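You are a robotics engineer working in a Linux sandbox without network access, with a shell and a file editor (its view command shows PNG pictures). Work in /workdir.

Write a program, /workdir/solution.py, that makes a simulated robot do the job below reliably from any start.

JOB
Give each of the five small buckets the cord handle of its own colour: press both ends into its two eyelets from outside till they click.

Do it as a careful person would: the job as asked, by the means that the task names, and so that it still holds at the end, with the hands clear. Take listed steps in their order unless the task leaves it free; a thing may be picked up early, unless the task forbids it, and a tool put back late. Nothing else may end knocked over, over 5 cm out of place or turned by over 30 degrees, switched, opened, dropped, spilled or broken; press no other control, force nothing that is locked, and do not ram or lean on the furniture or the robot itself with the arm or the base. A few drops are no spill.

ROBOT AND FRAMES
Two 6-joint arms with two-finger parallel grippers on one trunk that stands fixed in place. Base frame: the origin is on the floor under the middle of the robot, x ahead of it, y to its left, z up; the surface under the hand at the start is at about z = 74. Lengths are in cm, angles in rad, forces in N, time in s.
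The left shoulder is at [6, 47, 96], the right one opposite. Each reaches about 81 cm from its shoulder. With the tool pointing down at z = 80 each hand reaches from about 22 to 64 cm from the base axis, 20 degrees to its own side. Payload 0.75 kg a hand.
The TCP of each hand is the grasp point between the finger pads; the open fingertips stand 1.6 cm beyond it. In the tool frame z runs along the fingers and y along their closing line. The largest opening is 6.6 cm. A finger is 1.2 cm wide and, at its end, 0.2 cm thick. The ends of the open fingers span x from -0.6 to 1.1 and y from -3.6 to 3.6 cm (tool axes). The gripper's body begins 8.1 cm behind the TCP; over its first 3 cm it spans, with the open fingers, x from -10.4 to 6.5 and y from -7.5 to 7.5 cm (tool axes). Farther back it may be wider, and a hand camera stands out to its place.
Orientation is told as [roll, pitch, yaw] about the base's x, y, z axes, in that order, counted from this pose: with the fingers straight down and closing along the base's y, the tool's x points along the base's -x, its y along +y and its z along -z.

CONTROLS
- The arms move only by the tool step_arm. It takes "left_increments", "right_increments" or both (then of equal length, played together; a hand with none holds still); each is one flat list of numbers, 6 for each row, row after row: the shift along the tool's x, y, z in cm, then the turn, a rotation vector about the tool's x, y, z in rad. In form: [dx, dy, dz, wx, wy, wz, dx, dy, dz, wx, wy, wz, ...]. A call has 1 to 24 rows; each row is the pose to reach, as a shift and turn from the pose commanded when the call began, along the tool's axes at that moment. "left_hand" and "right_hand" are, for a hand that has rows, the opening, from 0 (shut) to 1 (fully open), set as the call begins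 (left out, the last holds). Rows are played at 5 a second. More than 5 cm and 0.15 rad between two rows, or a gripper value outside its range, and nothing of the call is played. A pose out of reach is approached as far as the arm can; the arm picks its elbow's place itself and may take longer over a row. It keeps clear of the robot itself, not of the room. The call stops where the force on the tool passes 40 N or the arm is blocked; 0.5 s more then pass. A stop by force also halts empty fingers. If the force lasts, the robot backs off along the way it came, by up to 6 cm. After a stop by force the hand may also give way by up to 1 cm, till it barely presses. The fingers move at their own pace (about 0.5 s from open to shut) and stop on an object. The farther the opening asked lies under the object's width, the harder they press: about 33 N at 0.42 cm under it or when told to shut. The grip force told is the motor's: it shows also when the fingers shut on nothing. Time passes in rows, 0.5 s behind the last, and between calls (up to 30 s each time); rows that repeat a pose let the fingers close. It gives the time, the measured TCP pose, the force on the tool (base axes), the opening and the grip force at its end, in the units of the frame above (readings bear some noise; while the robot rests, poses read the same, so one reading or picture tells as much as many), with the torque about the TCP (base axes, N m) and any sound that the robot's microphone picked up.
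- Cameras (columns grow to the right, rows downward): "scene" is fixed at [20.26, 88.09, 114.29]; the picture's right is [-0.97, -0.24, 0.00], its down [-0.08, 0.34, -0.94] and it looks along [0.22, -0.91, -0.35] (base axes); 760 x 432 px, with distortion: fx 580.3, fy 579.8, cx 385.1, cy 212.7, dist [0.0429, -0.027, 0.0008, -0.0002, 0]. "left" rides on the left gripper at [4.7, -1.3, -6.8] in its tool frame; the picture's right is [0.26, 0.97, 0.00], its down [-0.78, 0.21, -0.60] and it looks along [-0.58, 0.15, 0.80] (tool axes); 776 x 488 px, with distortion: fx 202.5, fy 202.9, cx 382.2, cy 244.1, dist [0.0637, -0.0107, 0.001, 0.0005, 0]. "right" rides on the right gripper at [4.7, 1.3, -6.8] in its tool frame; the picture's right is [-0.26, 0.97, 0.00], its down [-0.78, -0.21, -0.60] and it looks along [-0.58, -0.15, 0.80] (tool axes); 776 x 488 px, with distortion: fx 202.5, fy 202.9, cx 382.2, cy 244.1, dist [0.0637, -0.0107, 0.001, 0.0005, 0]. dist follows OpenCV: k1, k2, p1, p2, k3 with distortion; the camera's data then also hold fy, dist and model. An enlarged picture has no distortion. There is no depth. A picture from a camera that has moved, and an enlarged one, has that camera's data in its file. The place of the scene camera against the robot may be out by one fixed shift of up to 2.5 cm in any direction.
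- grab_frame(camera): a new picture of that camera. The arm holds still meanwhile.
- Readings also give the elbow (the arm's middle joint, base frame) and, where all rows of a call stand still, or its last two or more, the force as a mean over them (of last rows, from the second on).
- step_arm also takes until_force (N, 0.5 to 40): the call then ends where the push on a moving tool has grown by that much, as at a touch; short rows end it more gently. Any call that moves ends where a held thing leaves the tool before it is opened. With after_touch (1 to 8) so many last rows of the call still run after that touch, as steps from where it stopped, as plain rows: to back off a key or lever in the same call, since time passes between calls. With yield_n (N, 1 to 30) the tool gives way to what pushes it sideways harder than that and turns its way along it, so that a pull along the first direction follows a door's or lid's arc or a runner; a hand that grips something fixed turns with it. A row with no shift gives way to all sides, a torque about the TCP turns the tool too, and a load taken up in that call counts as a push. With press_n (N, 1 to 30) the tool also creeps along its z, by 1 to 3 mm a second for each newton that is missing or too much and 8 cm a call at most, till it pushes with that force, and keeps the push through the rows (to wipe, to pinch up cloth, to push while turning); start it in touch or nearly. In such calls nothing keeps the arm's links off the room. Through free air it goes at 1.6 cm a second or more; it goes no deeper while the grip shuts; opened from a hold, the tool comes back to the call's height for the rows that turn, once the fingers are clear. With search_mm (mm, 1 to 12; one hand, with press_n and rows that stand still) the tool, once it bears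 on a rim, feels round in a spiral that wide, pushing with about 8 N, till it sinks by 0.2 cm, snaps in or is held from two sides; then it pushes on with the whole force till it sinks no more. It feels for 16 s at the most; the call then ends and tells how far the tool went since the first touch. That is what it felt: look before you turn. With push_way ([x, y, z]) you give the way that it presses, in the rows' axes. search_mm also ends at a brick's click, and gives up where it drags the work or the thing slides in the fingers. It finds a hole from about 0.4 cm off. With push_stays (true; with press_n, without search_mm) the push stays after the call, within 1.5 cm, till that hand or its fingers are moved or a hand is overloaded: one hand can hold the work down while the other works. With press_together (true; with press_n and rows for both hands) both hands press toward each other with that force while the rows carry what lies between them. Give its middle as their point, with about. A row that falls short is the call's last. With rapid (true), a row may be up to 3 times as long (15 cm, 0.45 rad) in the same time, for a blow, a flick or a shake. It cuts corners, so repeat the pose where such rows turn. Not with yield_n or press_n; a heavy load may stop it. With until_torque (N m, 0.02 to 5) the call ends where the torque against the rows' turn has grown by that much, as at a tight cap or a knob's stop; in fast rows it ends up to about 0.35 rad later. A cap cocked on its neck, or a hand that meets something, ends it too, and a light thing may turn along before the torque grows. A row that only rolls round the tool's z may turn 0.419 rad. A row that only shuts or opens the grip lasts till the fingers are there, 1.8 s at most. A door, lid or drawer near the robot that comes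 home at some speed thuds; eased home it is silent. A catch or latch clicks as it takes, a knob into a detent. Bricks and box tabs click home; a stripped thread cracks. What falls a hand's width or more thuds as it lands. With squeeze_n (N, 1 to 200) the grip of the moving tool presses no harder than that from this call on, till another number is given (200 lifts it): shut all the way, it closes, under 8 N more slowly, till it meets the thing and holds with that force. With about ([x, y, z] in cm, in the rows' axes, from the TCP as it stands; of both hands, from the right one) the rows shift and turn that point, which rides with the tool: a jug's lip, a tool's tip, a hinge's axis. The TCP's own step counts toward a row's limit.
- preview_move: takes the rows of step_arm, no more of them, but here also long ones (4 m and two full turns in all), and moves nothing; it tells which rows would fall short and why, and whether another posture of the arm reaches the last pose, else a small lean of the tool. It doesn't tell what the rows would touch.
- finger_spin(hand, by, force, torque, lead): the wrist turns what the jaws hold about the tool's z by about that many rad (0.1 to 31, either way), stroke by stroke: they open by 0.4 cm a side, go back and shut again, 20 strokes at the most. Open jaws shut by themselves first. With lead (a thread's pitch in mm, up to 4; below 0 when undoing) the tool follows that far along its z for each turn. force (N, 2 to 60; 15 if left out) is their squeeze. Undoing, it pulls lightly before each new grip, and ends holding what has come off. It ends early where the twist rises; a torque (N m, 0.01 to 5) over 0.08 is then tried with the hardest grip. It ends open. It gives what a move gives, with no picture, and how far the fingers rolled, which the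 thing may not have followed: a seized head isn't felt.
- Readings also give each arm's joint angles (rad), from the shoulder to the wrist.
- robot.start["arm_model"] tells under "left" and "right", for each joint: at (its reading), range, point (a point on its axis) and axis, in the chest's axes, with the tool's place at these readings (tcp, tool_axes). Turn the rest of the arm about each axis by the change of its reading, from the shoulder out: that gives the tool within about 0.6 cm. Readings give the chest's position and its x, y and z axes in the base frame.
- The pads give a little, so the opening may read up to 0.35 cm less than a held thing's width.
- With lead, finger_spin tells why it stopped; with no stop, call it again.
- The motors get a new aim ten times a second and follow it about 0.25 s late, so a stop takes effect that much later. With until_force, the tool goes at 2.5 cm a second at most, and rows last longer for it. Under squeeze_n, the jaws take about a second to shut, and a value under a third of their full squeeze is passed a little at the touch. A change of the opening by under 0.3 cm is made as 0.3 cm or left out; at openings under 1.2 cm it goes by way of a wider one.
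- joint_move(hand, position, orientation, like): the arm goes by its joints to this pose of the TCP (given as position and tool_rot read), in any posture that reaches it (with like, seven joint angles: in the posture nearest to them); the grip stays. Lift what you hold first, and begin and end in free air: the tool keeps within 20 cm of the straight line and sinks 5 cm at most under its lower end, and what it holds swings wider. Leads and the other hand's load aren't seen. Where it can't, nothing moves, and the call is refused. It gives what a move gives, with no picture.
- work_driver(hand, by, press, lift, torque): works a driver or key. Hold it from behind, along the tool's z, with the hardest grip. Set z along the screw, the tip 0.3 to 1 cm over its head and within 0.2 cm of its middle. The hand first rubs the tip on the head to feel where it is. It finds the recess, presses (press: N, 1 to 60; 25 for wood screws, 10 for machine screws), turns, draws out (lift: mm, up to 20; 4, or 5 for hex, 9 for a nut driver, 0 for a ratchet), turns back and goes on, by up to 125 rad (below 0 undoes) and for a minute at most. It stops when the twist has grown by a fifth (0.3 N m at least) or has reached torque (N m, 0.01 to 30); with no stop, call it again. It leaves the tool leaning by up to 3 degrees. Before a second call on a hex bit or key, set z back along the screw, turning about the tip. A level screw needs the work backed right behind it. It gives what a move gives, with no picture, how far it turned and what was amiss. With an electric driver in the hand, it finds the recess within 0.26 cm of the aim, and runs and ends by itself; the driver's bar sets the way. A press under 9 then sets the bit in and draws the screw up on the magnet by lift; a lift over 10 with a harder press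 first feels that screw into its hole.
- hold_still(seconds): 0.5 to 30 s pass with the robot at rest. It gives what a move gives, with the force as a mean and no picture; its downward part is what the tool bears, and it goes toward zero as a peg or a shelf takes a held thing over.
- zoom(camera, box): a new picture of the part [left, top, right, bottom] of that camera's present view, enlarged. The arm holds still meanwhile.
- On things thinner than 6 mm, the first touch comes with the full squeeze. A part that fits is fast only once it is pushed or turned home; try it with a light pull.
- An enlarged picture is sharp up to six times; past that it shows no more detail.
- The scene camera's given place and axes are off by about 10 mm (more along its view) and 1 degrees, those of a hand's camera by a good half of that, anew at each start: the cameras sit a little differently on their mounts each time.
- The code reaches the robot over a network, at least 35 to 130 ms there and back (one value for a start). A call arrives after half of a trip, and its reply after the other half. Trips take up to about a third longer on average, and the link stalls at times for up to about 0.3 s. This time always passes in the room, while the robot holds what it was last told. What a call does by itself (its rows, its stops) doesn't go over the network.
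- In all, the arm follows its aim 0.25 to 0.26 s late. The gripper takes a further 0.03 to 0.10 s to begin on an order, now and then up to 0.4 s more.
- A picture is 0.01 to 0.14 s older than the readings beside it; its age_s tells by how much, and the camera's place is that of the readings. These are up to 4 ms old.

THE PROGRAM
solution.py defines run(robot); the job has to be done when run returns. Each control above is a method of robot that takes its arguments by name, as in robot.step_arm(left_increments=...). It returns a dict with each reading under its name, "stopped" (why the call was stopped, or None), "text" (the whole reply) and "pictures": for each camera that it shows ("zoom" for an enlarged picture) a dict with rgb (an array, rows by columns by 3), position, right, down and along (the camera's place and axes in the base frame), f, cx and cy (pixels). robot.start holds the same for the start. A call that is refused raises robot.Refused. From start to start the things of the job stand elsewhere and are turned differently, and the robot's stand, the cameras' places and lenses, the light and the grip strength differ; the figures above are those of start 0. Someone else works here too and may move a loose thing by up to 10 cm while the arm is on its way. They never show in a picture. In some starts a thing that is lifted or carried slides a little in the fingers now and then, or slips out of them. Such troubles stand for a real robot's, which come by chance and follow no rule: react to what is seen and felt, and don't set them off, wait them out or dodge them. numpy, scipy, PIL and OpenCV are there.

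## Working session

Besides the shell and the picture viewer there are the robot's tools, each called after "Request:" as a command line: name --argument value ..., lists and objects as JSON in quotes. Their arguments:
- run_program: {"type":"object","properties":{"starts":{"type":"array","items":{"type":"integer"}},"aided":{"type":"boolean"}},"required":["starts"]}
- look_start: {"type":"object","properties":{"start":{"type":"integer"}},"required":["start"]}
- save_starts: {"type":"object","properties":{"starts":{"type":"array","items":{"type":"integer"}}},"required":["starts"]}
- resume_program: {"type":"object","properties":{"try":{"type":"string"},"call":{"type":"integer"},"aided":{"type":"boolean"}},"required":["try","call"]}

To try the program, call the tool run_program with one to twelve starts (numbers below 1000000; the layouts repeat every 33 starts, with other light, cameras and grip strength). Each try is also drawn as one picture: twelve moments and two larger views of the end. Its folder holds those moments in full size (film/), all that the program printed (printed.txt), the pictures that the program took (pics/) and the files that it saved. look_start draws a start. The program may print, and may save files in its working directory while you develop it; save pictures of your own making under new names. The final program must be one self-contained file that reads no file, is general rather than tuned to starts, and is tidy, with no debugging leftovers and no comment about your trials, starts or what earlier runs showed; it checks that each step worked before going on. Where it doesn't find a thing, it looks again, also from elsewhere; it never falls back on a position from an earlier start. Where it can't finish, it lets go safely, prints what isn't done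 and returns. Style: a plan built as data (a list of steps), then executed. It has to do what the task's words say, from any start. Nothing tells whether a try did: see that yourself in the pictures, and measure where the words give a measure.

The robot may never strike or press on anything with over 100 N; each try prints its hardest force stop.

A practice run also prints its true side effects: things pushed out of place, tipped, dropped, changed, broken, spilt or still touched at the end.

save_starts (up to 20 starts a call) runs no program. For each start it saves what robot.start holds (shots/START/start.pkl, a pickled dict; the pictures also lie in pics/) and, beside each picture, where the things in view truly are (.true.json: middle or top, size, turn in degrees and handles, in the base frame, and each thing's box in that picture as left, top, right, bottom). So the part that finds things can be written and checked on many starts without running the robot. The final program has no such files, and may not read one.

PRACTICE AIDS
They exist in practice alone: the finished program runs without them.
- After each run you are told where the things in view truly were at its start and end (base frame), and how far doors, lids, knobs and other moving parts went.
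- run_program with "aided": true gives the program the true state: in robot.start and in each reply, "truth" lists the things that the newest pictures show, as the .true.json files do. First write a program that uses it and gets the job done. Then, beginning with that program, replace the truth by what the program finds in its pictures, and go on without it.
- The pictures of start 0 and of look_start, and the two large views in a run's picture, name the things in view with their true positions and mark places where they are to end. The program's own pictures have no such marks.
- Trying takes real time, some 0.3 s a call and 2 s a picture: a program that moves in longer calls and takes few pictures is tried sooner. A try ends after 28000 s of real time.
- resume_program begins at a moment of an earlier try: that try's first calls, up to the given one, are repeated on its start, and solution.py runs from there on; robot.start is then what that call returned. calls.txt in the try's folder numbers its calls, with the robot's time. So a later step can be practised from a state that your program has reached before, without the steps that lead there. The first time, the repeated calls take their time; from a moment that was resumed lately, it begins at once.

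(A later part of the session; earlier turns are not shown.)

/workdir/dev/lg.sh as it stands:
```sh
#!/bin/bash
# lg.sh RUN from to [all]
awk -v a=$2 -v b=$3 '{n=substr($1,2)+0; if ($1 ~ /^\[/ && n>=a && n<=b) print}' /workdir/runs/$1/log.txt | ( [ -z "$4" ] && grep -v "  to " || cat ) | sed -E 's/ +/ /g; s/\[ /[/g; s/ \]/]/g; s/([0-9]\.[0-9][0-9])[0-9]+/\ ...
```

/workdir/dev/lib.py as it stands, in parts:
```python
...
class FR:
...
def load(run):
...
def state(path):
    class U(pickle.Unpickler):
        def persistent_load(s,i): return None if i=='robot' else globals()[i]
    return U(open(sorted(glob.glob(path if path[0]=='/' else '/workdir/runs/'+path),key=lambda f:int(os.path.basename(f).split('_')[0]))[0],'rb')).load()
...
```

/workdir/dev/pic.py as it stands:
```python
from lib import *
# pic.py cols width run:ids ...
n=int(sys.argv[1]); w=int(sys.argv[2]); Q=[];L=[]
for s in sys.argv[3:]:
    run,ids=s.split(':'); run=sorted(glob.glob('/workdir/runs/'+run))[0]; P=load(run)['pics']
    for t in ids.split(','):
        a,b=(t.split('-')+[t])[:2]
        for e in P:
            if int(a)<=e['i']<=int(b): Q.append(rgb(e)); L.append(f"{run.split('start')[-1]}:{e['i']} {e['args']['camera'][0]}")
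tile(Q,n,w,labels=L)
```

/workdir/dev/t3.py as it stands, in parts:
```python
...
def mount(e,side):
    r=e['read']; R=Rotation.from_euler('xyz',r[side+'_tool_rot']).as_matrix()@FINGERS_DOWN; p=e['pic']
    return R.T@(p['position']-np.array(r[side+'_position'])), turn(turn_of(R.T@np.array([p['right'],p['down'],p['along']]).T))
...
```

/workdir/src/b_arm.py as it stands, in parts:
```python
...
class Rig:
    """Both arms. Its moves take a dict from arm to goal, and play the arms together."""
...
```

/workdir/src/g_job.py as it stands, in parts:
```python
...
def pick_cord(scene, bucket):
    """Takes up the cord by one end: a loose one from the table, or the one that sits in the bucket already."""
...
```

Request:
run_program --starts '[132,133,134,135,136,137,138,139,140,141,142]'

```text
start 132: the program ran to its end; ended at 1515 s after 1077 calls; force stops 1, the hardest at 40 N; side effects: none; picture: runs/038_start132/film.png
truly, at the start (base frame, cm): cord handle middle [31.6, -5.0, 74.3]; cord end middle [29.0, -13.3, 74.6], turned -2.0 degrees; cord end middle [33.6, -13.5, 74.6], turned 178.0 degrees; cord handle middle [32.6, -22.9, 74.3]; cord end middle [27.8, -30.1, 74.6], turned -16.0 degrees; cord end middle [32.3, -31.6, 74.6], turned 160.0 degrees; cord handle middle [31.4, 12.8, 74.3]; cord end middle [30.3, 21.5, 74.6], turned -6.0 degrees; cord end middle [35.0, 20.8, 74.6], turned 169.0 degrees; cord handle middle [30.3, 25.8, 74.3]; cord end middle [27.6, 34.1, 74.6], turned 4.0 degrees; cord end middle [32.4, 34.3, 74.6], turned 179.0 degrees; cord handle middle [36.1, -9.4, 74.3]; cord end middle [31.4, -2.0, 74.6], turned 18.0 degrees; cord end middle [36.1, -0.6, 74.6], turned -166.0 degrees; small bucket middle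 [51.5, 3.0, 79.4], turned -86.0 degrees
truly, at the end (base frame, cm): cord handle middle [46.5, 35.8, 79.6]; cord end middle [52.5, 40.0, 83.2], turned 100.0 degrees; cord end middle [39.4, 37.6, 83.2], turned 99.0 degrees; cord handle middle [52.5, 21.1, 79.7]; cord end middle [45.2, 19.9, 83.2], turned -108.0 degrees; cord end middle [57.9, 16.2, 83.2], turned -106.0 degrees; cord handle middle [52.6, 0.9, 79.1]; cord end middle [58.6, 4.4, 83.2], turned -79.0 degrees; cord end middle [45.5, 2.0, 83.2], turned -37.0 degrees; cord handle middle [55.4, -13.0, 79.2]; cord end middle [62.1, -15.7, 83.2], turned 94.0 degrees; cord handle middle [30.7, 34.0, 74.3]; cord end middle [39.6, 27.1, 74.6], turned -136.0 degrees; cord end middle [34.6, 35.3, 74.6], turned 18.0 degrees; small bucket middle [46.0, 38.8, 79.4], turned 100.0 degrees; small bucket middle [44.5, -33.7, 79.4], turned -111.0 degrees
Not done: the purple bucket's handle has 0 of its 2 ends in.

start 133: the program ran to its end; ended at 2717 s after 2727 calls; force stops 0; side effects: cord purple a on the floor; cord purple b on the floor; picture: runs/038_start133/film.png
truly, at the start (base frame, cm): cord handle middle [45.9, -12.2, 74.3]; cord end middle [42.5, -19.3, 74.6], turned -25.0 degrees; cord end middle [46.7, -21.3, 74.6], turned 155.0 degrees; cord handle middle [32.8, -24.6, 74.3]; cord end middle [35.3, -32.9, 74.6], turned 35.0 degrees; cord end middle [39.3, -30.3, 74.6], turned -150.0 degrees; cord handle middle [45.3, 25.7, 74.3]; cord end middle [38.6, 31.3, 74.6], turned 38.0 degrees; cord end middle [42.5, 34.0, 74.6], turned -148.0 degrees; cord handle middle [37.5, 35.6, 74.3]; cord end middle [38.3, 43.5, 74.6], turned -5.0 degrees; cord end middle [43.1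, 42.9, 74.6], turned 170.0 degrees; cord handle middle [37.0, -3.8, 74.3]; cord end middle [33.6, 4.2, 74.6], turned 9.0 degrees; cord end middle [38.3, 4.8, 74.6], turned -175.0 degrees; small bucket middle [56.5, 8.0, 79.4], turned -86.0 degrees
truly, at the end (base frame, cm): cord handle middle [43.7, -25.3, 74.3]; cord end middle [38.5, -22.1, 74.6], turned 36.0 degrees; cord end middle [36.2, -19.0, 74.6], turned -134.0 degrees; cord handle middle [35.3, -32.1, 74.3]; cord end middle [37.6, -24.1, 74.6], turned -16.0 degrees; cord end middle [40.1, -25.6, 74.7], turned -37.0 degrees; cord handle middle [39.6, -26.6, 75.2]; cord end middle [31.4, -22.5, 74.6], turned -106.0 degrees; cord end middle [34.5, -25.2, 74.6], turned 17.0 degrees; cord handle middle [40.6, -28.0, 74.7]; cord end middle [35.0, -20.5, 74.7], turned 11.0 degrees; cord end middle [38.9, -24.7, 74.8], turned -171.0 degrees; cord handle middle [6.8, -47.9, 0.3]; cord end middle [5.9, -61.4, 0.6], turned -134.0 degrees; cord end middle [12.8, -34.0, 0.6], turned 131.0 degrees; small bucket middle [35.6, -13.8, 79.9], turned -166.0 degrees
Not done: the green bucket's handle has 0 of its 2 ends in.
Not done: the yellow bucket's handle has 0 of its 2 ends in.
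Not done: the orange bucket's handle has 0 of its 2 ends in.
Not done: the purple bucket's handle has 0 of its 2 ends in.
Not done: the black bucket's handle has 0 of its 2 ends in.

start 134: the program ran to its end; ended at 919 s after 641 calls; force stops 0; side effects: none; picture: runs/038_start134/film.png
truly, at the start (base frame, cm): cord handle middle [30.8, 1.7, 74.3]; cord end middle [22.7, -2.8, 74.6], turned -20.0 degrees; cord end middle [27.2, -4.4, 74.6], turned 158.0 degrees; cord handle middle [27.7, -15.9, 74.3]; cord end middle [26.9, -24.6, 74.6], turned 13.0 degrees; cord end middle [31.6, -23.7, 74.6], turned -171.0 degrees; cord handle middle [35.1, 11.8, 74.3]; cord end middle [30.3, 19.0, 74.6], turned 20.0 degrees; cord end middle [34.9, 20.5, 74.6], turned -164.0 degrees; cord handle middle [30.0, 27.8, 74.3]; cord end middle [30.5, 36.5, 74.6], turned -18.0 degrees; cord end middle [35.0, 34.9, 74.6], turned 159.0 degrees; cord handle middle [23.2, 3.9, 74.3]; cord end middle [24.7, 12.5, 74.6], turned -27.0 degrees; cord end middle [29.2, 10.2, 74.6], turned 153.0 degrees; small bucket middle [46.5, 8.0, 79.4], turned -86.0 degrees
truly, at the end (base frame, cm): cord handle middle [49.2, 43.8, 79.4]; cord handle middle [53.3, 20.5, 79.1]; cord end middle [46.4, 21.8, 83.2], turned 97.0 degrees; cord end middle [59.6, 24.1, 83.2], turned -75.0 degrees; cord handle middle [47.1, 5.0, 79.3]; cord end middle [40.2, 7.4, 83.2], turned -84.0 degrees; cord end middle [53.5, 8.4, 83.2], turned -84.0 degrees; cord handle middle [53.2, -7.7, 79.0]; cord end middle [46.6, -10.2, 83.2], turned 89.0 degrees; cord end middle [60.0, -10.1, 83.2], turned 92.0 degrees; cord handle middle [52.6, -28.0, 79.2]; cord end middle [59.7, -28.5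, 83.2], turned -116.0 degrees; cord end middle [47.5, -23.1, 83.4], turned 67.0 degrees; small bucket middle [50.7, 41.4, 79.5], turned -62.0 degrees; small bucket middle [53.6, -25.7, 79.4], turned -114.0 degrees; small bucket middle [53.1, 22.9, 79.4], turned -80.0 degrees

start 135: the program ran to its end; ended at 1230 s after 819 calls; force stops 0; side effects: none; picture: runs/038_start135/film.png
truly, at the start (base frame, cm): cord handle middle [32.2, 7.9, 74.3]; cord end middle [29.6, 0.0, 74.6], turned -17.0 degrees; cord end middle [34.9, -0.9, 74.6], turned 10.0 degrees; cord handle middle [28.9, -21.4, 74.3]; cord end middle [28.0, -30.0, 74.6], turned 13.0 degrees; cord end middle [32.8, -29.2, 74.6], turned -172.0 degrees; cord handle middle [29.0, 16.0, 74.5]; cord end middle [29.6, 24.3, 74.6], turned -24.0 degrees; cord end middle [35.7, 16.6, 74.6], turned -140.0 degrees; cord handle middle [32.4, 51.0, 74.3]; cord end middle [30.0, 59.3, 74.6], turned 2.0 degrees; cord end middle [34.8, 59.3, 74.6], turned 178.0 degrees; cord handle middle [22.9, 7.8, 74.3]; cord end middle [24.7, 17.2, 74.6], turned -26.0 degrees; cord end middle [28.3, 13.4, 74.6], turned 160.0 degrees; small bucket middle [43.3, 49.5, 79.4], turned -94.0 degrees
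truly, at the end (base frame, cm): cord handle middle [45.6, 48.9, 79.3]; cord end middle [39.2, 45.8, 83.2], turned 98.0 degrees; cord handle middle [34.8, 4.3, 79.2]; cord end middle [28.7, 0.1, 83.2], turned -83.0 degrees; cord end middle [41.8, 2.9, 83.2], turned -77.0 degrees; cord handle middle [33.3, -19.4, 74.4]; cord end middle [28.7, -25.1, 74.7], turned 162.0 degrees; cord end middle [27.4, -19.6, 74.6], turned 46.0 degrees; cord handle middle [30.0, 43.2, 74.3]; cord end middle [27.6, 36.1, 74.6], turned -21.0 degrees; cord end middle [34.6, 35.6, 74.6], turned -136.0 degrees; cord handle middle [44.2, -23.7, 79.1]; cord end middle [51.2, -23.3, 83.2], turned -107.0 degrees; cord end middle [38.4, -19.4, 83.3], turned -94.0 degrees; small bucket middle [45.8, 46.5, 79.4], turned 96.0 degrees; small bucket middle [44.8, -21.3, 79.4], turned -108.0 degrees
Not done: the yellow bucket's handle has 0 of its 2 ends in.
Not done: the orange bucket's handle has 0 of its 2 ends in.

start 136: the program ran to its end; ended at 1021 s after 757 calls; force stops 0; side effects: none; picture: runs/038_start136/film.png
truly, at the start (base frame, cm): cord handle middle [36.7, -4.7, 74.3]; cord end middle [33.2, -12.7, 74.6], turned 171.0 degrees; cord end middle [38.1, -13.3, 74.6], turned -8.0 degrees; cord handle middle [43.7, -32.5, 74.3]; cord end middle [42.5, -39.8, 74.6], turned -14.0 degrees; cord end middle [47.0, -41.1, 74.6], turned 165.0 degrees; cord handle middle [39.6, 13.9, 74.3]; cord end middle [33.0, 19.7, 74.6], turned 35.0 degrees; cord end middle [37.1, 22.3, 74.6], turned -149.0 degrees; cord handle middle [40.7, 38.2, 74.3]; cord end middle [34.0, 43.8, 74.6], turned 37.0 degrees; cord end middle [38.0, 46.5, 74.6], turned -148.0 degrees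; cord handle middle [29.9, -0.6, 74.3]; cord end middle [33.9, 6.9, 74.6], turned -32.0 degrees; cord end middle [37.5, 3.8, 74.6], turned -43.0 degrees; small bucket middle [58.2, 24.7, 79.4], turned -71.0 degrees
truly, at the end (base frame, cm): cord handle middle [48.6, 48.0, 79.3]; cord end middle [45.0, 41.7, 83.2], turned 164.0 degrees; cord end middle [55.6, 49.7, 83.2], turned -53.0 degrees; cord handle middle [57.3, 27.4, 79.4]; cord end middle [52.5, 22.1, 83.2], turned 141.0 degrees; cord end middle [64.6, 27.7, 83.2], turned -66.0 degrees; cord handle middle [52.6, 5.4, 79.3]; cord end middle [58.6, 9.4, 83.2], turned -78.0 degrees; cord end middle [45.5, 6.8, 83.2], turned -88.0 degrees; cord handle middle [55.6, -6.8, 79.3]; cord end middle [48.5, -8.5, 83.2], turned 80.0 degrees; cord handle middle [54.7, -24.1, 79.3]; cord end middle [61.7, -26.3, 83.2], turned 102.0 degrees; cord end middle [48.4, -27.7, 83.2], turned 95.0 degrees; small bucket middle [50.3, 45.7, 79.4], turned -53.0 degrees; small bucket middle [55.0, -27.0, 79.4], turned -84.0 degrees

start 137: the program ran to its end; ended at 877 s after 644 calls; force stops 3, the hardest at 40 N; side effects: treat green tipped; treat black tipped; treat black on the floor; cord black b on the floor; picture: runs/038_start137/film.png
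truly, at the start (base frame, cm): cord handle middle [35.1, -16.4, 74.3]; cord end middle [35.6, -25.0, 74.6], turned 22.0 degrees; cord end middle [40.1, -23.4, 74.6], turned -163.0 degrees; cord handle middle [28.5, -35.0, 74.3]; cord end middle [30.5, -43.5, 74.6], turned 31.0 degrees; cord end middle [34.7, -41.2, 74.6], turned -153.0 degrees; cord handle middle [36.4, 17.9, 74.3]; cord end middle [34.1, 25.9, 74.6], turned 172.0 degrees; cord end middle [37.7, 26.6, 74.6], turned -172.0 degrees; cord handle middle [29.7, 27.2, 74.3]; cord end middle [27.7, 35.7, 74.6], turned -3.0 degrees; cord end middle [32.6, 35.4, 74.6], turned 177.0 degrees; cord handle middle [40.5, -6.6, 74.3]; cord end middle [36.1, 0.9, 74.6], turned 17.0 degrees; cord end middle [40.7, 2.1, 74.6], turned -168.0 degrees; small bucket middle [53.5, 22.9, 79.4], turned -117.0 degrees
truly, at the end (base frame, cm): cord handle middle [42.8, 50.9, 76.6]; cord end middle [40.4, 59.0, 77.6], turned 41.0 degrees; cord end middle [48.6, 49.3, 82.1], turned 52.0 degrees; cord handle middle [15.8, 57.0, 1.1]; cord end middle [26.1, 62.5, 0.6], turned 134.0 degrees; cord handle middle [36.4, 17.9, 74.3]; cord end middle [34.1, 25.9, 74.6], turned 172.0 degrees; cord end middle [37.7, 26.6, 74.6], turned -172.0 degrees; cord handle middle [25.7, 31.9, 73.9]; cord end middle [31.7, 34.4, 74.6], turned 94.0 degrees; cord end middle [35.2, 33.9, 74.6], turned -71.0 degrees; cord handle middle [40.5, -6.6, 74.3]; cord end middle [36.1, 0.9, 74.6], turned 17.0 degrees; cord end middle [40.7, 2.1, 74.6], turned -168.0 degrees; small bucket middle [41.7, 51.6, 79.5], turned 145.0 degrees; small bucket middle [52.7, -34.7, 79.4], turned -97.0 degrees
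Not done: the yellow bucket's handle has 0 of its 2 ends in.
Not done: the orange bucket's handle has 0 of its 2 ends in.
Not done: the purple bucket's handle has 0 of its 2 ends in.
Not done: the black bucket's handle has 1 of its 2 ends in.

start 138: the program ran to its end; ended at 1018 s after 976 calls; force stops 0; side effects: none; picture: runs/038_start138/film.png
truly, at the start (base frame, cm): cord handle middle [38.9, -8.3, 74.3]; cord end middle [36.3, -16.6, 74.6], turned 1.0 degrees; cord end middle [41.1, -16.7, 74.6], turned 177.0 degrees; cord handle middle [28.8, -34.8, 74.3]; cord end middle [30.9, -43.3, 74.6], turned 32.0 degrees; cord end middle [35.0, -40.9, 74.6], turned -152.0 degrees; cord handle middle [39.2, 9.4, 74.3]; cord end middle [37.0, 17.8, 74.6], turned 1.0 degrees; cord end middle [41.8, 17.7, 74.6], turned 176.0 degrees; cord handle middle [36.3, 24.6, 74.3]; cord end middle [38.3, 33.1, 74.6], turned -27.0 degrees; cord end middle [42.5, 30.8, 74.6], turned 149.0 degrees; cord handle middle [28.0, -9.7, 74.3]; cord end middle [29.8, -1.1, 74.6], turned -25.0 degrees; cord end middle [34.0, -3.4, 74.6], turned 150.0 degrees; small bucket middle [52.2, -12.4, 79.4], turned -79.0 degrees
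truly, at the end (base frame, cm): cord handle middle [34.0, -25.0, 74.2]; cord end middle [31.4, -25.6, 74.8], turned -158.0 degrees; cord end middle [33.7, -32.8, 74.6], turned 23.0 degrees; cord handle middle [28.8, -34.8, 74.3]; cord end middle [30.9, -43.3, 74.6], turned 32.0 degrees; cord end middle [35.0, -40.9, 74.6], turned -152.0 degrees; cord end middle [37.0, 17.8, 74.6], turned 1.0 degrees; cord end middle [41.8, 17.7, 74.6], turned 176.0 degrees; cord handle middle [32.8, 40.5, 74.6]; cord end middle [30.9, 40.5, 74.7], turned 84.0 degrees; cord end middle [30.9, 37.8, 74.7], turned -68.0 degrees; cord handle middle [28.0, -9.7, 74.3]; cord end middle [29.8, -1.1, 74.6], turned -25.0 degrees; cord end middle [34.0, -3.4, 74.6], turned 150.0 degrees; small bucket middle [43.4, -30.1, 79.4], turned -92.0 degrees; small bucket middle [53.0, 20.3, 79.4], turned -93.0 degrees
Not done: the green bucket's handle has 0 of its 2 ends in.
Not done: the yellow bucket's handle has 0 of its 2 ends in.
Not done: the orange bucket's handle has 0 of its 2 ends in.
Not done: the purple bucket's handle has 0 of its 2 ends in.
Not done: the black bucket's handle has 0 of its 2 ends in.

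start 139: the program ran to its end; ended at 1202 s after 875 calls; force stops 0; side effects: none; picture: runs/038_start139/film.png
truly, at the start (base frame, cm): cord handle middle [41.9, -3.9, 74.3]; cord end middle [36.6, -10.8, 74.6], turned -20.0 degrees; cord end middle [41.0, -12.6, 74.6], turned 156.0 degrees; cord handle middle [49.9, -34.4, 74.3]; cord end middle [45.9, -42.2, 74.6], turned -9.0 degrees; cord end middle [50.6, -43.1, 74.6], turned 167.0 degrees; cord handle middle [38.6, 15.1, 74.3]; cord end middle [35.4, 23.1, 74.6], turned 8.0 degrees; cord end middle [40.2, 23.6, 74.6], turned -177.0 degrees; cord handle middle [40.3, 25.8, 74.3]; cord end middle [33.9, 31.6, 74.6], turned 34.0 degrees; cord end middle [38.0, 34.2, 74.6], turned -151.0 degrees; cord handle middle [35.3, 3.7, 74.3]; cord end middle [34.4, 12.3, 74.6], turned -7.0 degrees; cord end middle [39.1, 11.5, 74.6], turned 168.0 degrees; small bucket middle [56.1, -11.0, 79.4], turned -90.0 degrees
truly, at the end (base frame, cm): cord handle middle [56.4, 31.5, 80.0]; cord end middle [63.5, 33.4, 83.7], turned 77.0 degrees; cord end middle [50.4, 36.0, 83.1], turned 78.0 degrees; cord handle middle [57.3, 15.3, 79.4]; cord end middle [50.6, 17.7, 83.3], turned 93.0 degrees; cord end middle [63.9, 18.3, 83.4], turned -85.0 degrees; cord handle middle [57.8, 0.2, 79.7]; cord end middle [63.6, 3.8, 84.2], turned -77.0 degrees; cord end middle [50.5, 1.9, 83.0], turned -88.0 degrees; cord handle middle [56.7, -7.7, 79.6]; cord end middle [63.0, -11.4, 83.2], turned 84.0 degrees; cord end middle [49.8, -10.3, 83.2], turned 86.0 degrees; cord handle middle [62.8, -24.7, 79.2]; cord end middle [55.7, -26.4, 83.2], turned 78.0 degrees; small bucket middle [57.1, 34.6, 79.5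], turned -101.0 degrees; small bucket middle [57.2, 17.8, 79.5], turned -87.0 degrees

start 140: the program ran to its end; ended at 916 s after 881 calls; force stops 0; side effects: none; picture: runs/038_start140/film.png
truly, at the start (base frame, cm): cord handle middle [39.4, -11.7, 74.3]; cord end middle [34.4, -18.8, 74.6], turned -19.0 degrees; cord end middle [38.9, -20.4, 74.6], turned -153.0 degrees; cord handle middle [31.2, -27.2, 74.2]; cord end middle [32.9, -35.8, 74.6], turned -152.0 degrees; cord end middle [37.1, -33.5, 74.6], turned -152.0 degrees; cord handle middle [42.7, 9.4, 74.3]; cord end middle [39.7, 17.5, 74.6], turned 7.0 degrees; cord end middle [44.5, 17.9, 74.6], turned -178.0 degrees; cord handle middle [37.9, 36.0, 74.3]; cord end middle [34.1, 42.9, 74.6], turned 30.0 degrees; cord end middle [38.4, 45.2, 74.6], turned -155.0 degrees; cord handle middle [40.4, -13.1, 74.3]; cord end middle [39.4, -4.4, 74.6], turned -10.0 degrees; cord end middle [44.3, -5.3, 74.6], turned 169.0 degrees; small bucket middle [56.6, -19.6, 79.4], turned -75.0 degrees
truly, at the end (base frame, cm): cord handle middle [39.4, -11.7, 74.3]; cord end middle [34.4, -18.8, 74.6], turned -19.0 degrees; cord end middle [38.9, -20.4, 74.6], turned -153.0 degrees; cord handle middle [31.1, -27.5, 74.2]; cord end middle [32.1, -36.5, 74.6], turned -161.0 degrees; cord end middle [37.2, -33.5, 74.6], turned -150.0 degrees; cord handle middle [35.5, -35.3, 74.6]; cord end middle [36.1, -46.2, 74.6], turned -171.0 degrees; cord end middle [35.4, -33.4, 74.6], turned 64.0 degrees; cord handle middle [37.9, 36.0, 74.3]; cord end middle [34.1, 42.9, 74.6], turned 30.0 degrees; cord end middle [38.4, 45.2, 74.6], turned -155.0 degrees; cord handle middle [40.4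, -13.1, 74.3]; cord end middle [39.4, -4.4, 74.6], turned -10.0 degrees; cord end middle [44.3, -5.3, 74.6], turned 169.0 degrees; small bucket middle [47.5, 32.2, 79.4], turned -91.0 degrees
Not done: the green bucket's handle has 0 of its 2 ends in.
Not done: the yellow bucket's handle has 0 of its 2 ends in.
Not done: the orange bucket's handle has 0 of its 2 ends in.
Not done: the purple bucket's handle has 0 of its 2 ends in.
Not done: the black bucket's handle has 0 of its 2 ends in.

start 141: the program ran to its end; ended at 1205 s after 828 calls; force stops 0; side effects: none; picture: runs/038_start141/film.png
truly, at the start (base frame, cm): cord handle middle [42.5, -4.4, 74.3]; cord end middle [41.1, -12.7, 74.6], turned 179.0 degrees; cord end middle [46.0, -12.5, 74.6], turned 2.0 degrees; cord handle middle [43.6, -21.0, 74.3]; cord end middle [40.1, -28.9, 74.6], turned -8.0 degrees; cord end middle [44.7, -29.6, 74.6], turned 172.0 degrees; cord handle middle [43.5, 4.6, 74.3]; cord end middle [37.9, 10.8, 74.6], turned 31.0 degrees; cord end middle [42.2, 13.5, 74.6], turned 21.0 degrees; cord handle middle [32.0, 34.1, 74.3]; cord end middle [32.8, 42.8, 74.6], turned -21.0 degrees; cord end middle [37.4, 41.0, 74.6], turned 158.0 degrees; cord handle middle [36.9, -6.1, 74.3]; cord end middle [32.4, 1.3, 74.6], turned 15.0 degrees; cord end middle [37.0, 2.6, 74.6], turned 15.0 degrees; small bucket middle [58.3, -19.7, 79.4], turned -90.0 degrees
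truly, at the end (base frame, cm): cord handle middle [56.9, 32.1, 79.1]; cord end middle [49.8, 32.0, 83.2], turned 112.0 degrees; cord end middle [62.2, 36.8, 83.2], turned -71.0 degrees; cord handle middle [55.2, 11.7, 80.0]; cord end middle [50.4, 17.3, 83.2], turned 58.0 degrees; cord handle middle [55.4, -0.5, 79.5]; cord end middle [52.1, -6.8, 83.2], turned -50.0 degrees; cord end middle [62.6, 1.5, 83.2], turned -48.0 degrees; cord handle middle [59.4, -17.2, 79.2]; cord end middle [52.4, -19.1, 83.2], turned 82.0 degrees; cord end middle [65.7, -20.5, 83.2], turned 83.0 degrees; cord handle middle [69.1, -32.3, 79.2]; cord end middle [61.9, -32.0, 83.2], turned 67.0 degrees; cord end middle [74.2, -37.3, 83.2], turned 66.0 degrees; small bucket middle [56.0, 34.4, 79.4], turned 111.0 degrees; small bucket middle [59.1, -19.8, 79.4], turned -96.0 degrees

start 142: the program ran to its end; ended at 1110 s after 792 calls; force stops 0; side effects: none; picture: runs/038_start142/film.png
truly, at the start (base frame, cm): cord handle middle [33.2, -12.1, 74.2]; cord end middle [35.0, -20.5, 74.7], turned 34.0 degrees; cord end middle [39.6, -18.4, 74.6], turned 27.0 degrees; cord handle middle [38.6, -18.7, 74.7]; cord end middle [32.0, -16.7, 74.6], turned 22.0 degrees; cord end middle [40.2, -27.5, 74.6], turned 12.0 degrees; cord handle middle [50.8, 8.0, 74.2]; cord end middle [52.2, 14.7, 74.6], turned 2.0 degrees; cord end middle [57.0, 14.9, 74.6], turned 152.0 degrees; cord handle middle [35.8, 28.3, 74.3]; cord end middle [34.4, 36.9, 74.6], turned -5.0 degrees; cord end middle [39.2, 36.3, 74.6], turned 170.0 degrees; cord handle middle [36.5, -3.5, 74.3]; cord end middle [33.5, 4.6, 74.6], turned 8.0 degrees; cord end middle [38.3, 5.0, 74.6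], turned -179.0 degrees; small bucket middle [55.6, -11.7, 79.4], turned -89.0 degrees
truly, at the end (base frame, cm): cord handle middle [49.7, 42.7, 79.2]; cord end middle [45.8, 36.6, 83.3], turned 124.0 degrees; cord end middle [56.7, 44.1, 83.2], turned -56.0 degrees; cord handle middle [59.2, 21.4, 79.5]; cord end middle [52.5, 24.0, 83.2], turned -89.0 degrees; cord end middle [65.8, 24.5, 83.2], turned -89.0 degrees; cord handle middle [57.7, 0.1, 79.4]; cord end middle [50.4, 2.3, 83.2], turned -83.0 degrees; cord end middle [63.7, 3.8, 83.3], turned -83.0 degrees; cord handle middle [56.2, -9.2, 79.3]; cord end middle [62.6, -12.5, 83.3], turned -98.0 degrees; cord end middle [49.3, -11.3, 83.3], turned 75.0 degrees; cord handle middle [60.1, -26.3, 79.6]; cord end middle [66.4, -30.1, 83.2], turned 83.0 degrees; cord end middle [53.1, -28.7, 83.2], turned 83.0 degrees; small bucket middle [51.3, 40.3, 79.4], turned -55.0 degrees
```

```bash
cd /workdir; for r in runs/038_*; do echo "== $r"; grep -E "TROUBLE|Traceback|END" $r/log.txt | cut -c1-130 | sed 's/TROUBLE //' | head -24; done
```

```text
== runs/038_start132
[65] green bring_bucket the green bucket does not stand as it should
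[244] green press_ends_in an eyelet of the green bucket was not found
[378] orange bring_bucket the orange bucket is not where it was
[864] purple pick_cord a move was stopped: stopped in row 1 (right hand): the force on the tool passed its limit at 40 N (
[907] purple bring_bucket the purple bucket is not where it was
[933] purple bring_bucket the purple bucket is not where it was
[959] purple bring_bucket the purple bucket is not where it was
[985] purple bring_bucket the purple bucket is not where it was
[1011] purple bring_bucket the purple bucket is not where it was
[1037] purple bring_bucket the purple bucket is not where it was
[1057] purple lay_down the left hand cannot reach [ 34.  -21.  119.6]
[1075] purple lay_down the left hand cannot reach [ 34.  -21.  119.6]
[1077] END [('green', 2, 2), ('yellow', 2, 0), ('orange', 2, 1), ('purple', 0, 9), ('black', 2, 0)]
== runs/038_start133
[196] green press_ends_in the green cord's pins keep missing the holes
[296] green press_ends_in the green cord's pins keep missing the holes
[396] green press_ends_in the green cord's pins keep missing the holes
[496] green press_ends_in the green cord's pins keep missing the holes
[596] green press_ends_in the green cord's pins keep missing the holes
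[696] green press_ends_in the green cord's pins keep missing the holes
[796] green press_ends_in the green cord's pins keep missing the holes
[829] black bring_bucket the black bucket cannot be brought
[843] black bring_bucket the black bucket cannot be brought
[865] black bring_bucket the black bucket cannot be brought
[887] black bring_bucket the black bucket cannot be brought
[909] black bring_bucket the black bucket cannot be brought
[931] black bring_bucket the black bucket cannot be brought
[953] black bring_bucket the black bucket cannot be brought
[1124] yellow press_ends_in the yellow cord's pins keep missing the holes
[1224] yellow press_ends_in the yellow cord's pins keep missing the holes
[1324] yellow press_ends_in the yellow cord's pins keep missing the holes
[1424] yellow press_ends_in the yellow cord's pins keep missing the holes
[1524] yellow press_ends_in the yellow cord's pins keep missing the holes
[1624] yellow press_ends_in the yellow cord's pins keep missing the holes
[1724] yellow press_ends_in the yellow cord's pins keep missing the holes
[1904] purple press_ends_in the purple cord's pins keep missing the holes
[2004] purple press_ends_in the purple cord's pins keep missing the holes
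[2104] purple press_ends_in the purple cord's pins keep missing the holes
== runs/038_start134
[641] END [('green', 2, 0), ('yellow', 2, 0), ('orange', 2, 0), ('purple', 2, 0), ('black', 2, 0)]
== runs/038_start135
[286] black bring_bucket the black bucket cannot be brought
[325] black take_both_ends a move was stopped: stopped in row 5 (left hand): the arm was blocked; the commanded pose is no
[483] orange bring_bucket the orange bucket cannot be brought
[497] orange bring_bucket the orange bucket cannot be brought
[519] orange bring_bucket the orange bucket cannot be brought
[541] orange bring_bucket the orange bucket cannot be brought
[563] orange bring_bucket the orange bucket cannot be brought
[585] orange bring_bucket the orange bucket cannot be brought
[607] orange bring_bucket the orange bucket cannot be brought
[656] yellow bring_bucket the yellow bucket cannot be brought
[670] yellow bring_bucket the yellow bucket cannot be brought
[692] yellow bring_bucket the yellow bucket cannot be brought
[714] yellow bring_bucket the yellow bucket cannot be brought
[736] yellow bring_bucket the yellow bucket cannot be brought
[758] yellow bring_bucket the yellow bucket cannot be brought
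[780] yellow bring_bucket the yellow bucket cannot be brought
[799] yellow lay_down the left hand cannot reach [ 29.5 -15.  119.6]
[817] yellow lay_down the left hand cannot reach [ 29.5 -15.  119.6]
[819] END [('green', 2, 0), ('yellow', 0, 9), ('orange', 0, 7), ('purple', 2, 0), ('black', 2, 2)]
== runs/038_start136
[757] END [('green', 2, 0), ('yellow', 2, 0), ('orange', 2, 0), ('purple', 2, 0), ('black', 2, 0)]
== runs/038_start137
[227] yellow pick_cord a move was stopped: stopped in row 1 (left hand): the force on the tool passed its limit at 40 N (t
[257] yellow pick_cord a move was stopped: stopped in row 1 (left hand): the force on the tool passed its limit at 40 N (t
[452] black press_ends_in a move was stopped: stopped in row 7 (right hand): the force on the tool passed its limit at 40 
[467] black take_both_ends the black cord's end is not where it was
[492] black take_both_ends the black cord's end is not where it was
[517] black take_both_ends the black cord's end is not where it was
[544] black take_both_ends the black cord's end is not where it was
[569] black take_both_ends the black cord's end is not where it was
[604] black take_both_ends the fingers did not get the plug properly
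[624] black lay_down the left hand cannot reach [ 33.5 -13.7 114.6]
[642] black lay_down the left hand cannot reach [ 33.5 -13.7 114.6]
[644] END [('green', 2, 0), ('yellow', 0, 2), ('orange', 0, 0), ('purple', 0, 0), ('black', 1, 9)]
== runs/038_start138
[179] green press_ends_in the green cord's pins keep missing the holes
[279] green press_ends_in the green cord's pins keep missing the holes
[379] green press_ends_in the green cord's pins keep missing the holes
[479] green press_ends_in the green cord's pins keep missing the holes
[579] green press_ends_in the green cord's pins keep missing the holes
[679] green press_ends_in the green cord's pins keep missing the holes
[779] green press_ends_in the green cord's pins keep missing the holes
[813] yellow bring_bucket the yellow bucket cannot be brought
[827] yellow bring_bucket the yellow bucket cannot be brought
[849] yellow bring_bucket the yellow bucket cannot be brought
[871] yellow bring_bucket the yellow bucket cannot be brought
[893] yellow bring_bucket the yellow bucket cannot be brought
[915] yellow bring_bucket the yellow bucket cannot be brought
[937] yellow bring_bucket the yellow bucket cannot be brought
[956] yellow lay_down the left hand cannot reach [ 32.  -21.  119.6]
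[974] yellow lay_down the left hand cannot reach [ 32.  -21.  119.6]
[976] END [('green', 0, 7), ('yellow', 0, 9), ('orange', 0, 0), ('purple', 0, 0), ('black', 0, 0)]
== runs/038_start139
[324] yellow press_ends_in the yellow bucket has slid from its place
[875] END [('green', 2, 0), ('yellow', 2, 1), ('orange', 2, 0), ('purple', 2, 0), ('black', 2, 0)]
== runs/038_start140
[178] orange press_ends_in the orange cord's pins keep missing the holes
[278] orange press_ends_in the orange cord's pins keep missing the holes
[378] orange press_ends_in the orange cord's pins keep missing the holes
[497] orange press_ends_in the orange cord's pins keep missing the holes
[616] orange press_ends_in the orange cord's pins keep missing the holes
[735] orange press_ends_in the orange cord's pins keep missing the holes
[852] orange press_ends_in the orange cord's pins keep missing the holes
[860] orange lay_down the right hand cannot reach [ 39.   18.  119.6]
[879] orange lay_down the right hand cannot reach [ 39.   18.  119.6]
[881] END [('green', 0, 0), ('yellow', 0, 0), ('orange', 0, 9), ('purple', 0, 0), ('black', 0, 0)]
== runs/038_start141
[274] black press_ends_in the black bucket has slid from its place
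[365] black press_ends_in the black bucket has slid from its place
[828] END [('green', 2, 0), ('yellow', 2, 0), ('orange', 2, 0), ('purple', 2, 0), ('black', 2, 2)]
== runs/038_start142
[231] purple press_ends_in the purple bucket has slid from its place
[792] END [('green', 2, 0), ('yellow', 2, 0), ('orange', 2, 0), ('purple', 2, 1), ('black', 2, 0)]
```

```bash
cd /workdir; dev/lg.sh 038_start133 85 118; echo; dev/lg.sh 038_start138 75 100; echo; dev/lg.sh 038_start140 75 100
```

```text
[90] plug 0.67 0 [34.69 13.93 96.87] [0.17 -0.01 -0.98] in hand [-0.37 -0.37 9.97] [-0.97 0.16 0.15]
[92] plug 0.77 0 [34.79 13.76 97.05] [0.16 -0.02 -0.98] in hand [-0.82 0.21 4.54] [-0.98 -0.00 0.18]
[94] plug 0.75 0 [34.81 13.72 97.15] [0.16 -0.01 -0.98] in hand [-0.81 0.05 1.02] [-0.97 0.00 0.21]
[96] plug 0.73 0 [34.8 13.74 97.13] [0.17 -0.00 -0.98] in hand [-1.13 0.09 1.10] [-0.97 0.01 0.21]
[97] shut 1.12 26.2
[98] held right [-1.11 0.00 1.07] [-0.97 -0.00 0.23] 0.6 fault 0.19
[100] held left [-1.11 0.00 1.09] [-0.97 0.00 0.21] 0.69 fault 0.15
[101] held right [-1.16 -0.00 1.12] [-0.97 0. 0.22] 0.51 fault 0.14
[101] STATE green_press_ends_in cpu 29 t 162.0
[104] eyelet left [39.29 17.83 83.23] [0.09 0.99 -0.00] 45 0.97 rel [-1.41 -6.65 -8.14]
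[105] eyelet right [38.14 6.26 83.15] [-0.10 -0.99 0.00] 45 0.96 rel [-1.72 6.82 -7.93]
[105] ready? [38.72 12.05 84.55] 1.47 1.23 6.96
[105] ready? [38.72 12.05 84.55] 1.47 1.23 6.96
[108] eyelet left [39.31 17.82 83.07] [0.09 0.99 -0.00] 42 0.89 rel [-1.48 -0.04 -0.18]
[109] eyelet right [38.20 6.21 83.09] [-0.10 -0.99 0.00] 10 0.11 rel [-1.34 0.04 0.07]
[110] eyelet left [39.27 17.82 83.09] [0.09 0.99 -0.00] 41 0.89 rel [-1.49 -0.00 -0.16]
[111] eyelet right [38.30 6.37 82.96] [-0.08 -0.99 0.00] 11 0.11 rel [-1.50 0.16 -0.05]
[113] eyelet left [39.30 17.83 83.18] [0.09 0.99 -0.] 45 0.96 rel [-1.32 -6.94 -7.65]
[114] eyelet right [38.17 6.31 83.13] [-0.10 -0.99 0.00] 45 0.94 rel [-1.57 6.95 -8.05]
[114] ready? [38.74 12.07 84.55] 1.47 1.26 6.96
[114] ready? [38.74 12.07 84.55] 1.47 1.26 6.96
[115] ready? [38.74 12.07 84.55] 1.47 1.26 6.96
[117] eyelet left [39.33 17.84 83.10] [0.09 0.99 -0.00] 43 0.92 rel [-1.47 -0.11 0.01]
[118] eyelet right [39.23 6.22 83.19] [-0.10 -0.99 0.00] 3 0.12 rel [-1.39 1.13 0.13]

[75] plug 0.78 0 [35.33 -14.61 96.81] [0.04 0.02 -0.99] in hand [-0.74 0.06 1.09] [-0.98 -0.01 0.16]
[77] plug 0.78 0 [35.35 -14.56 96.84] [0.03 0.00 -0.99] in hand [-0.98 -0.13 1.00] [-0.98 -0.03 0.18]
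[78] shut 1.14 32.3
[79] held left [-0.95 0.01 0.96] [-0.98 0.00 0.19] 0.63 fault 0.41
[81] held left [-0.95 0.00 0.98] [-0.97 0.01 0.21] 0.69 fault 0.42
[82] held right [-1.27 -0.01 1.32] [-0.97 -0.00 0.20] 0.39 fault 0.33
[82] STATE green_press_ends_in cpu 26 t 135.1
[85] eyelet left [38.10 -3.87 83.18] [-0.16 0.98 0.00] 45 0.9 rel [-1.57 -6.75 -7.96]
[86] eyelet right [39.86 -15.14 83.22] [0.13 -0.99 0.03] 32 0.44 rel [-2.34 6.80 -8.08]
[86] ready? [39.10 -9.77 84.55] 1.73 1.67 6.09
[88] eyelet right [39.79 -15.16 83.26] [0.13 -0.99 0.02] 45 0.93 rel [-2.36 6.68 -10.76]
[88] ready? [38.94 -9.52 84.55] 1.72 0.71 6.09
[91] eyelet left [38.28 -3.93 82.99] [-0.15 0.98 0.00] 38 0.65 rel [-1.42 -0.18 -0.09]
[92] eyelet right [41.05 -14.89 83.41] [0.13 -0.99 0.02] 6 0.05 rel [-1.33 1.35 0.21]
[93] eyelet left [38.29 -3.97 82.96] [-0.15 0.98 0.00] 38 0.65 rel [-1.46 -0.17 -0.11]
[94] eyelet right [41.05 -15.17 83.66] [0.14 -0.99 0.02] 6 0.08 rel [-1.03 1.32 0.46]
[96] eyelet left [38.13 -3.87 83.11] [-0.16 0.98 0.00] 45 0.89 rel [-1.46 -6.84 -7.72]
[97] eyelet right [39.93 -15.00 83.03] [0.13 -0.99 0.01] 44 0.86 rel [-1.49 7.14 -8.20]
[97] ready? [39.03 -9.43 84.55] 1.72 0.60 6.09
[97] ready? [39.03 -9.43 84.55] 1.72 0.60 6.09
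[98] ready? [39.03 -9.43 84.55] 1.72 0.60 6.09
[100] eyelet left [38.25 -3.92 82.97] [-0.15 0.98 0.00] 39 0.69 rel [-1.43 -0.19 0.13]

[76] plug 0.84 0 [35.03 13.92 97.54] [0.03 0.00 -0.99] in hand [-0.89 -0.12 0.85] [-0.97 0. 0.23]
[78] plug 0.88 0 [35.03 13.85 97.59] [0.02 0.01 -1.] in hand [-1.09 -0.02 0.99] [-0.97 -0.01 0.23]
[79] shut 1.12 30.3
[80] held right [-1.11 -0.00 1.01] [-0.96 -0.01 0.24] 0.61 fault 0.29
[82] held left [-1.00 0.00 1.33] [-0.98 0.00 0.19] 0.66 fault 0.35
[83] held right [-1.13 -0.03 1.05] [-0.96 -0.01 0.25] 0.57 fault 0.32
[83] STATE orange_press_ends_in cpu 26 t 137.7
[86] eyelet left [39.24 9.28 83.11] [0.09 0.99 -0.] 45 0.97 rel [-2.00 -6.67 -8.14]
[87] eyelet right [37.92 -2.30 83.39] [-0.11 -0.99 0.00] 45 0.95 rel [-1.28 6.84 -7.95]
[87] ready? [38.58 3.48 84.55] 1.46 0.0 6.0
[87] ready? [38.58 3.48 84.55] 1.46 0.0 6.0
[90] eyelet left [39.22 9.18 83.00] [0.10 0.99 -0.00] 40 0.89 rel [-1.43 -0.06 -0.14]
[91] eyelet right [38.92 -2.04 84.17] [-0.05 -0.99 0.00] 7 0.02 rel [-1.77 1.13 0.77]
[92] eyelet left [39.20 9.20 83.04] [0.10 0.99 -0.00] 40 0.82 rel [-1.41 -0.04 -0.10]
[93] eyelet right [38.98 -1.80 84.54] [-0.00 -1. 0.00] 4 0.1 rel [-1.96 1.27 1.13]
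[95] eyelet left [39.24 9.19 83.01] [0.09 0.99 0.00] 45 0.97 rel [-1.41 -7.04 -8.12]
[96] eyelet right [37.95 -2.23 83.35] [-0.11 -0.99 0.00] 45 0.95 rel [-1.60 6.90 -7.99]
[96] ready? [38.59 3.48 84.55] 1.46 0.0 6.0
[96] ready? [38.59 3.48 84.55] 1.46 0.0 6.0
[97] ready? [38.59 3.48 84.55] 1.46 0.0 6.0
[99] eyelet left [39.27 9.19 82.98] [0.10 0.99 0.00] 40 0.82 rel [-1.36 -0.05 0.04]
[100] eyelet right [38.80 -2.12 84.39] [-0.07 -0.99 0.00] 5 0.06 rel [-1.45 0.89 0.99]
```

```bash
cd /workdir/dev; python3 pic.py 4 420 038_start133:100,101,108,109 038_start138:81,82,91,92 038_start140:82,83,90,91
```

```text
(no output)
```

View /workdir/dev/m.jpg

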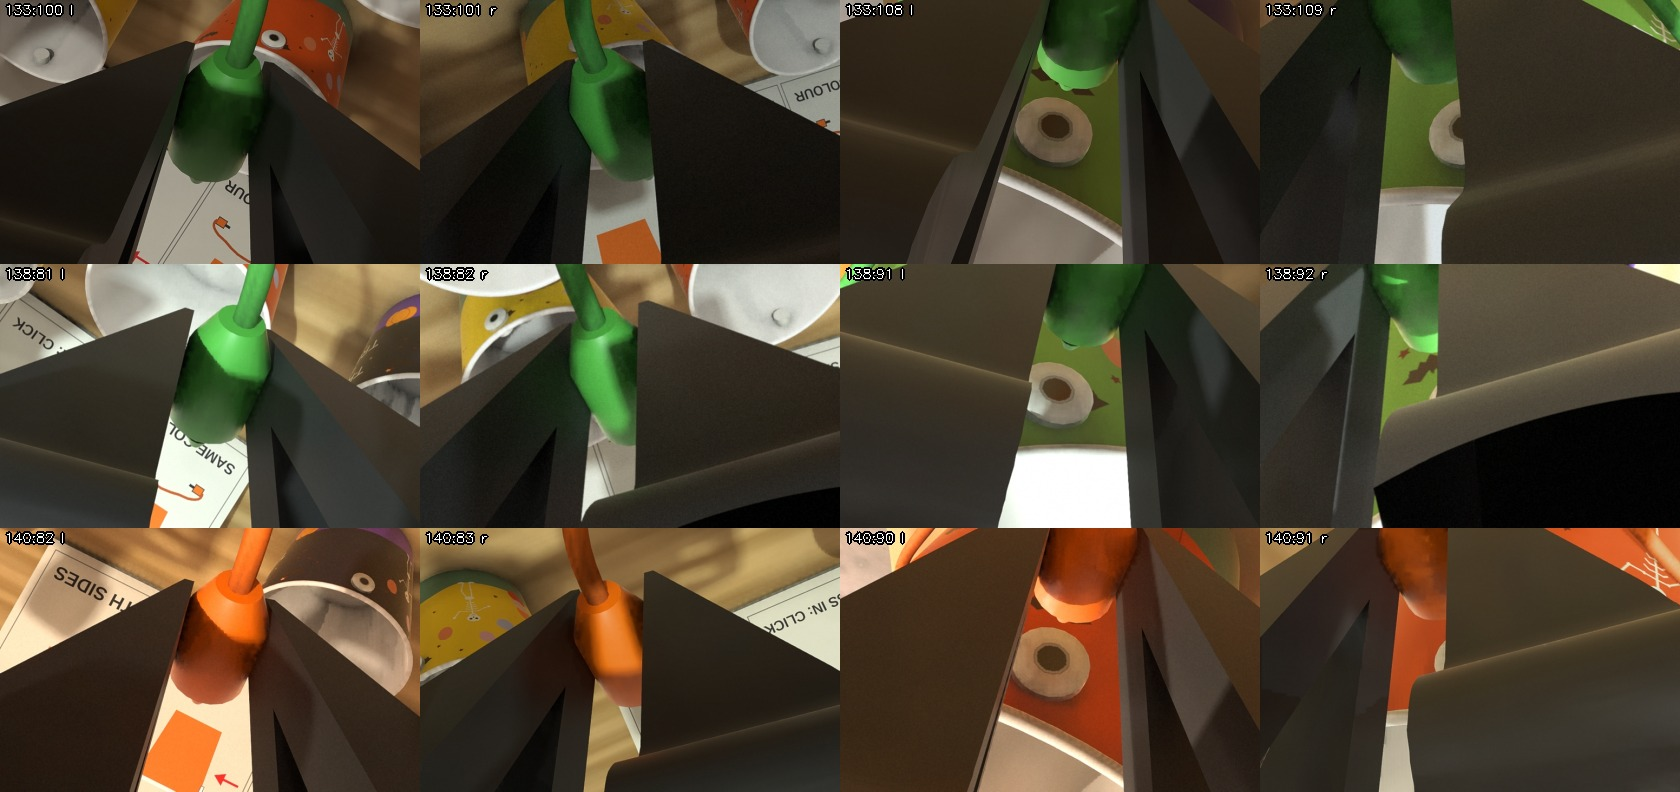

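```bash
cd /workdir/dev; cat > t31.py <<'EOF'
from lib import *
for run in sorted(glob.glob('/workdir/runs/03[678]_*')):
    sc=state(run+'/*pick_cord.state'); n=int(run.split('start')[1])
    print(run[-12:],[a.mount[0].round(2) for a in sc.rig.arms])
for n in range(0,33,3):
    st=pickle.load(open(f'/workdir/shots/{n}/start.pkl','rb')); r=Rig(FR(st)); print(n,[a.mount[0].round(2) for a in r.arms])
EOF
OMP_NUM_THREADS=1 python3 t31.py | sed 's/array//g'
```

```text
036_start100 [([ 4.56, -1.06, -6.48]), ([ 3.61,  1.13, -6.32])]
036_start103 [([ 3.87, -1.28, -6.16]), ([ 5.15,  1.65, -7.57])]
036_start104 [([ 4.85, -1.52, -7.33]), ([ 4.47,  1.83, -7.24])]
036_start105 [([ 4.48, -1.24, -7.08]), ([ 3.92,  1.15, -5.96])]
036_start106 [([ 3.91, -1.23, -6.97]), ([ 3.95,  1.18, -6.39])]
/036_start99 [([ 4.25, -1.36, -6.47]), ([ 4.54,  0.76, -7.17])]
037_start100 [([ 4.56, -1.06, -6.48]), ([ 3.61,  1.13, -6.32])]
037_start103 [([ 3.87, -1.28, -6.16]), ([ 5.16,  1.65, -7.57])]
037_start104 [([ 4.85, -1.52, -7.33]), ([ 4.47,  1.83, -7.24])]
037_start106 [([ 3.91, -1.23, -6.97]), ([ 3.95,  1.18, -6.39])]
037_start108 [([ 4.58, -1.23, -7.  ]), ([ 4.42,  1.1 , -7.08])]
037_start110 [([ 5.04, -1.09, -7.49]), ([ 4.68,  1.63, -6.68])]
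037_start111 [([ 4.65, -0.6 , -6.93]), ([ 4.78,  0.54, -7.06])]
/037_start99 [([ 4.25, -1.36, -6.47]), ([ 4.54,  0.76, -7.17])]
038_start132 [([ 4.94, -1.19, -6.75]), ([ 3.04,  1.31, -5.97])]
038_start133 [([ 4.61, -1.11, -6.83]), ([ 4.37,  1.9 , -6.22])]
038_start134 [([ 4.62, -1.32, -6.57]), ([ 4.2 ,  0.92, -5.4 ])]
038_start135 [([ 4.74, -0.75, -6.19]), ([ 3.73,  1.04, -5.65])]
038_start136 [([ 5.47, -1.37, -7.34]), ([ 3.61,  1.5 , -6.97])]
038_start137 [([ 4.47, -1.07, -6.35]), ([ 5.59,  1.98, -7.3 ])]
038_start138 [([ 4.44, -1.63, -7.13]), ([ 3.81,  2.03, -6.36])]
038_start139 [([ 3.99, -0.98, -6.99]), ([ 4.05,  0.8 , -7.01])]
038_start140 [([ 4.72, -1.26, -5.8 ]), ([ 4.67,  2.3 , -7.22])]
038_start141 [([ 4.54, -1.36, -6.86]), ([ 4.98,  1.54, -6.64])]
038_start142 [([ 4.  , -1.22, -6.46]), ([ 5.3 ,  1.4 , -7.11])]
0 [([ 4.8 , -1.26, -6.75]), ([ 4.72,  1.35, -6.75])]
3 [([ 4.84, -1.25, -6.77]), ([ 4.7,  1.3, -6.7])]
6 [([ 4.75, -1.34, -6.78]), ([ 4.8 ,  1.28, -6.72])]
9 [([ 4.71, -1.31, -6.8 ]), ([ 4.82,  1.25, -6.72])]
12 [([ 4.68, -1.28, -6.75]), ([ 4.84,  1.25, -6.76])]
15 [([ 4.77, -1.32, -6.79]), ([ 4.79,  1.33, -6.77])]
18 [([ 4.79, -1.23, -6.79]), ([ 4.64,  1.25, -6.74])]
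21 [([ 4.65, -1.28, -6.76]), ([ 4.82,  1.27, -6.74])]
24 [([ 4.81, -1.29, -6.76]), ([ 4.72,  1.27, -6.73])]
27 [([ 4.77, -1.32, -6.78]), ([ 4.77,  1.32, -6.76])]
30 [([ 4.8 , -1.32, -6.76]), ([ 4.78,  1.29, -6.73])]
```

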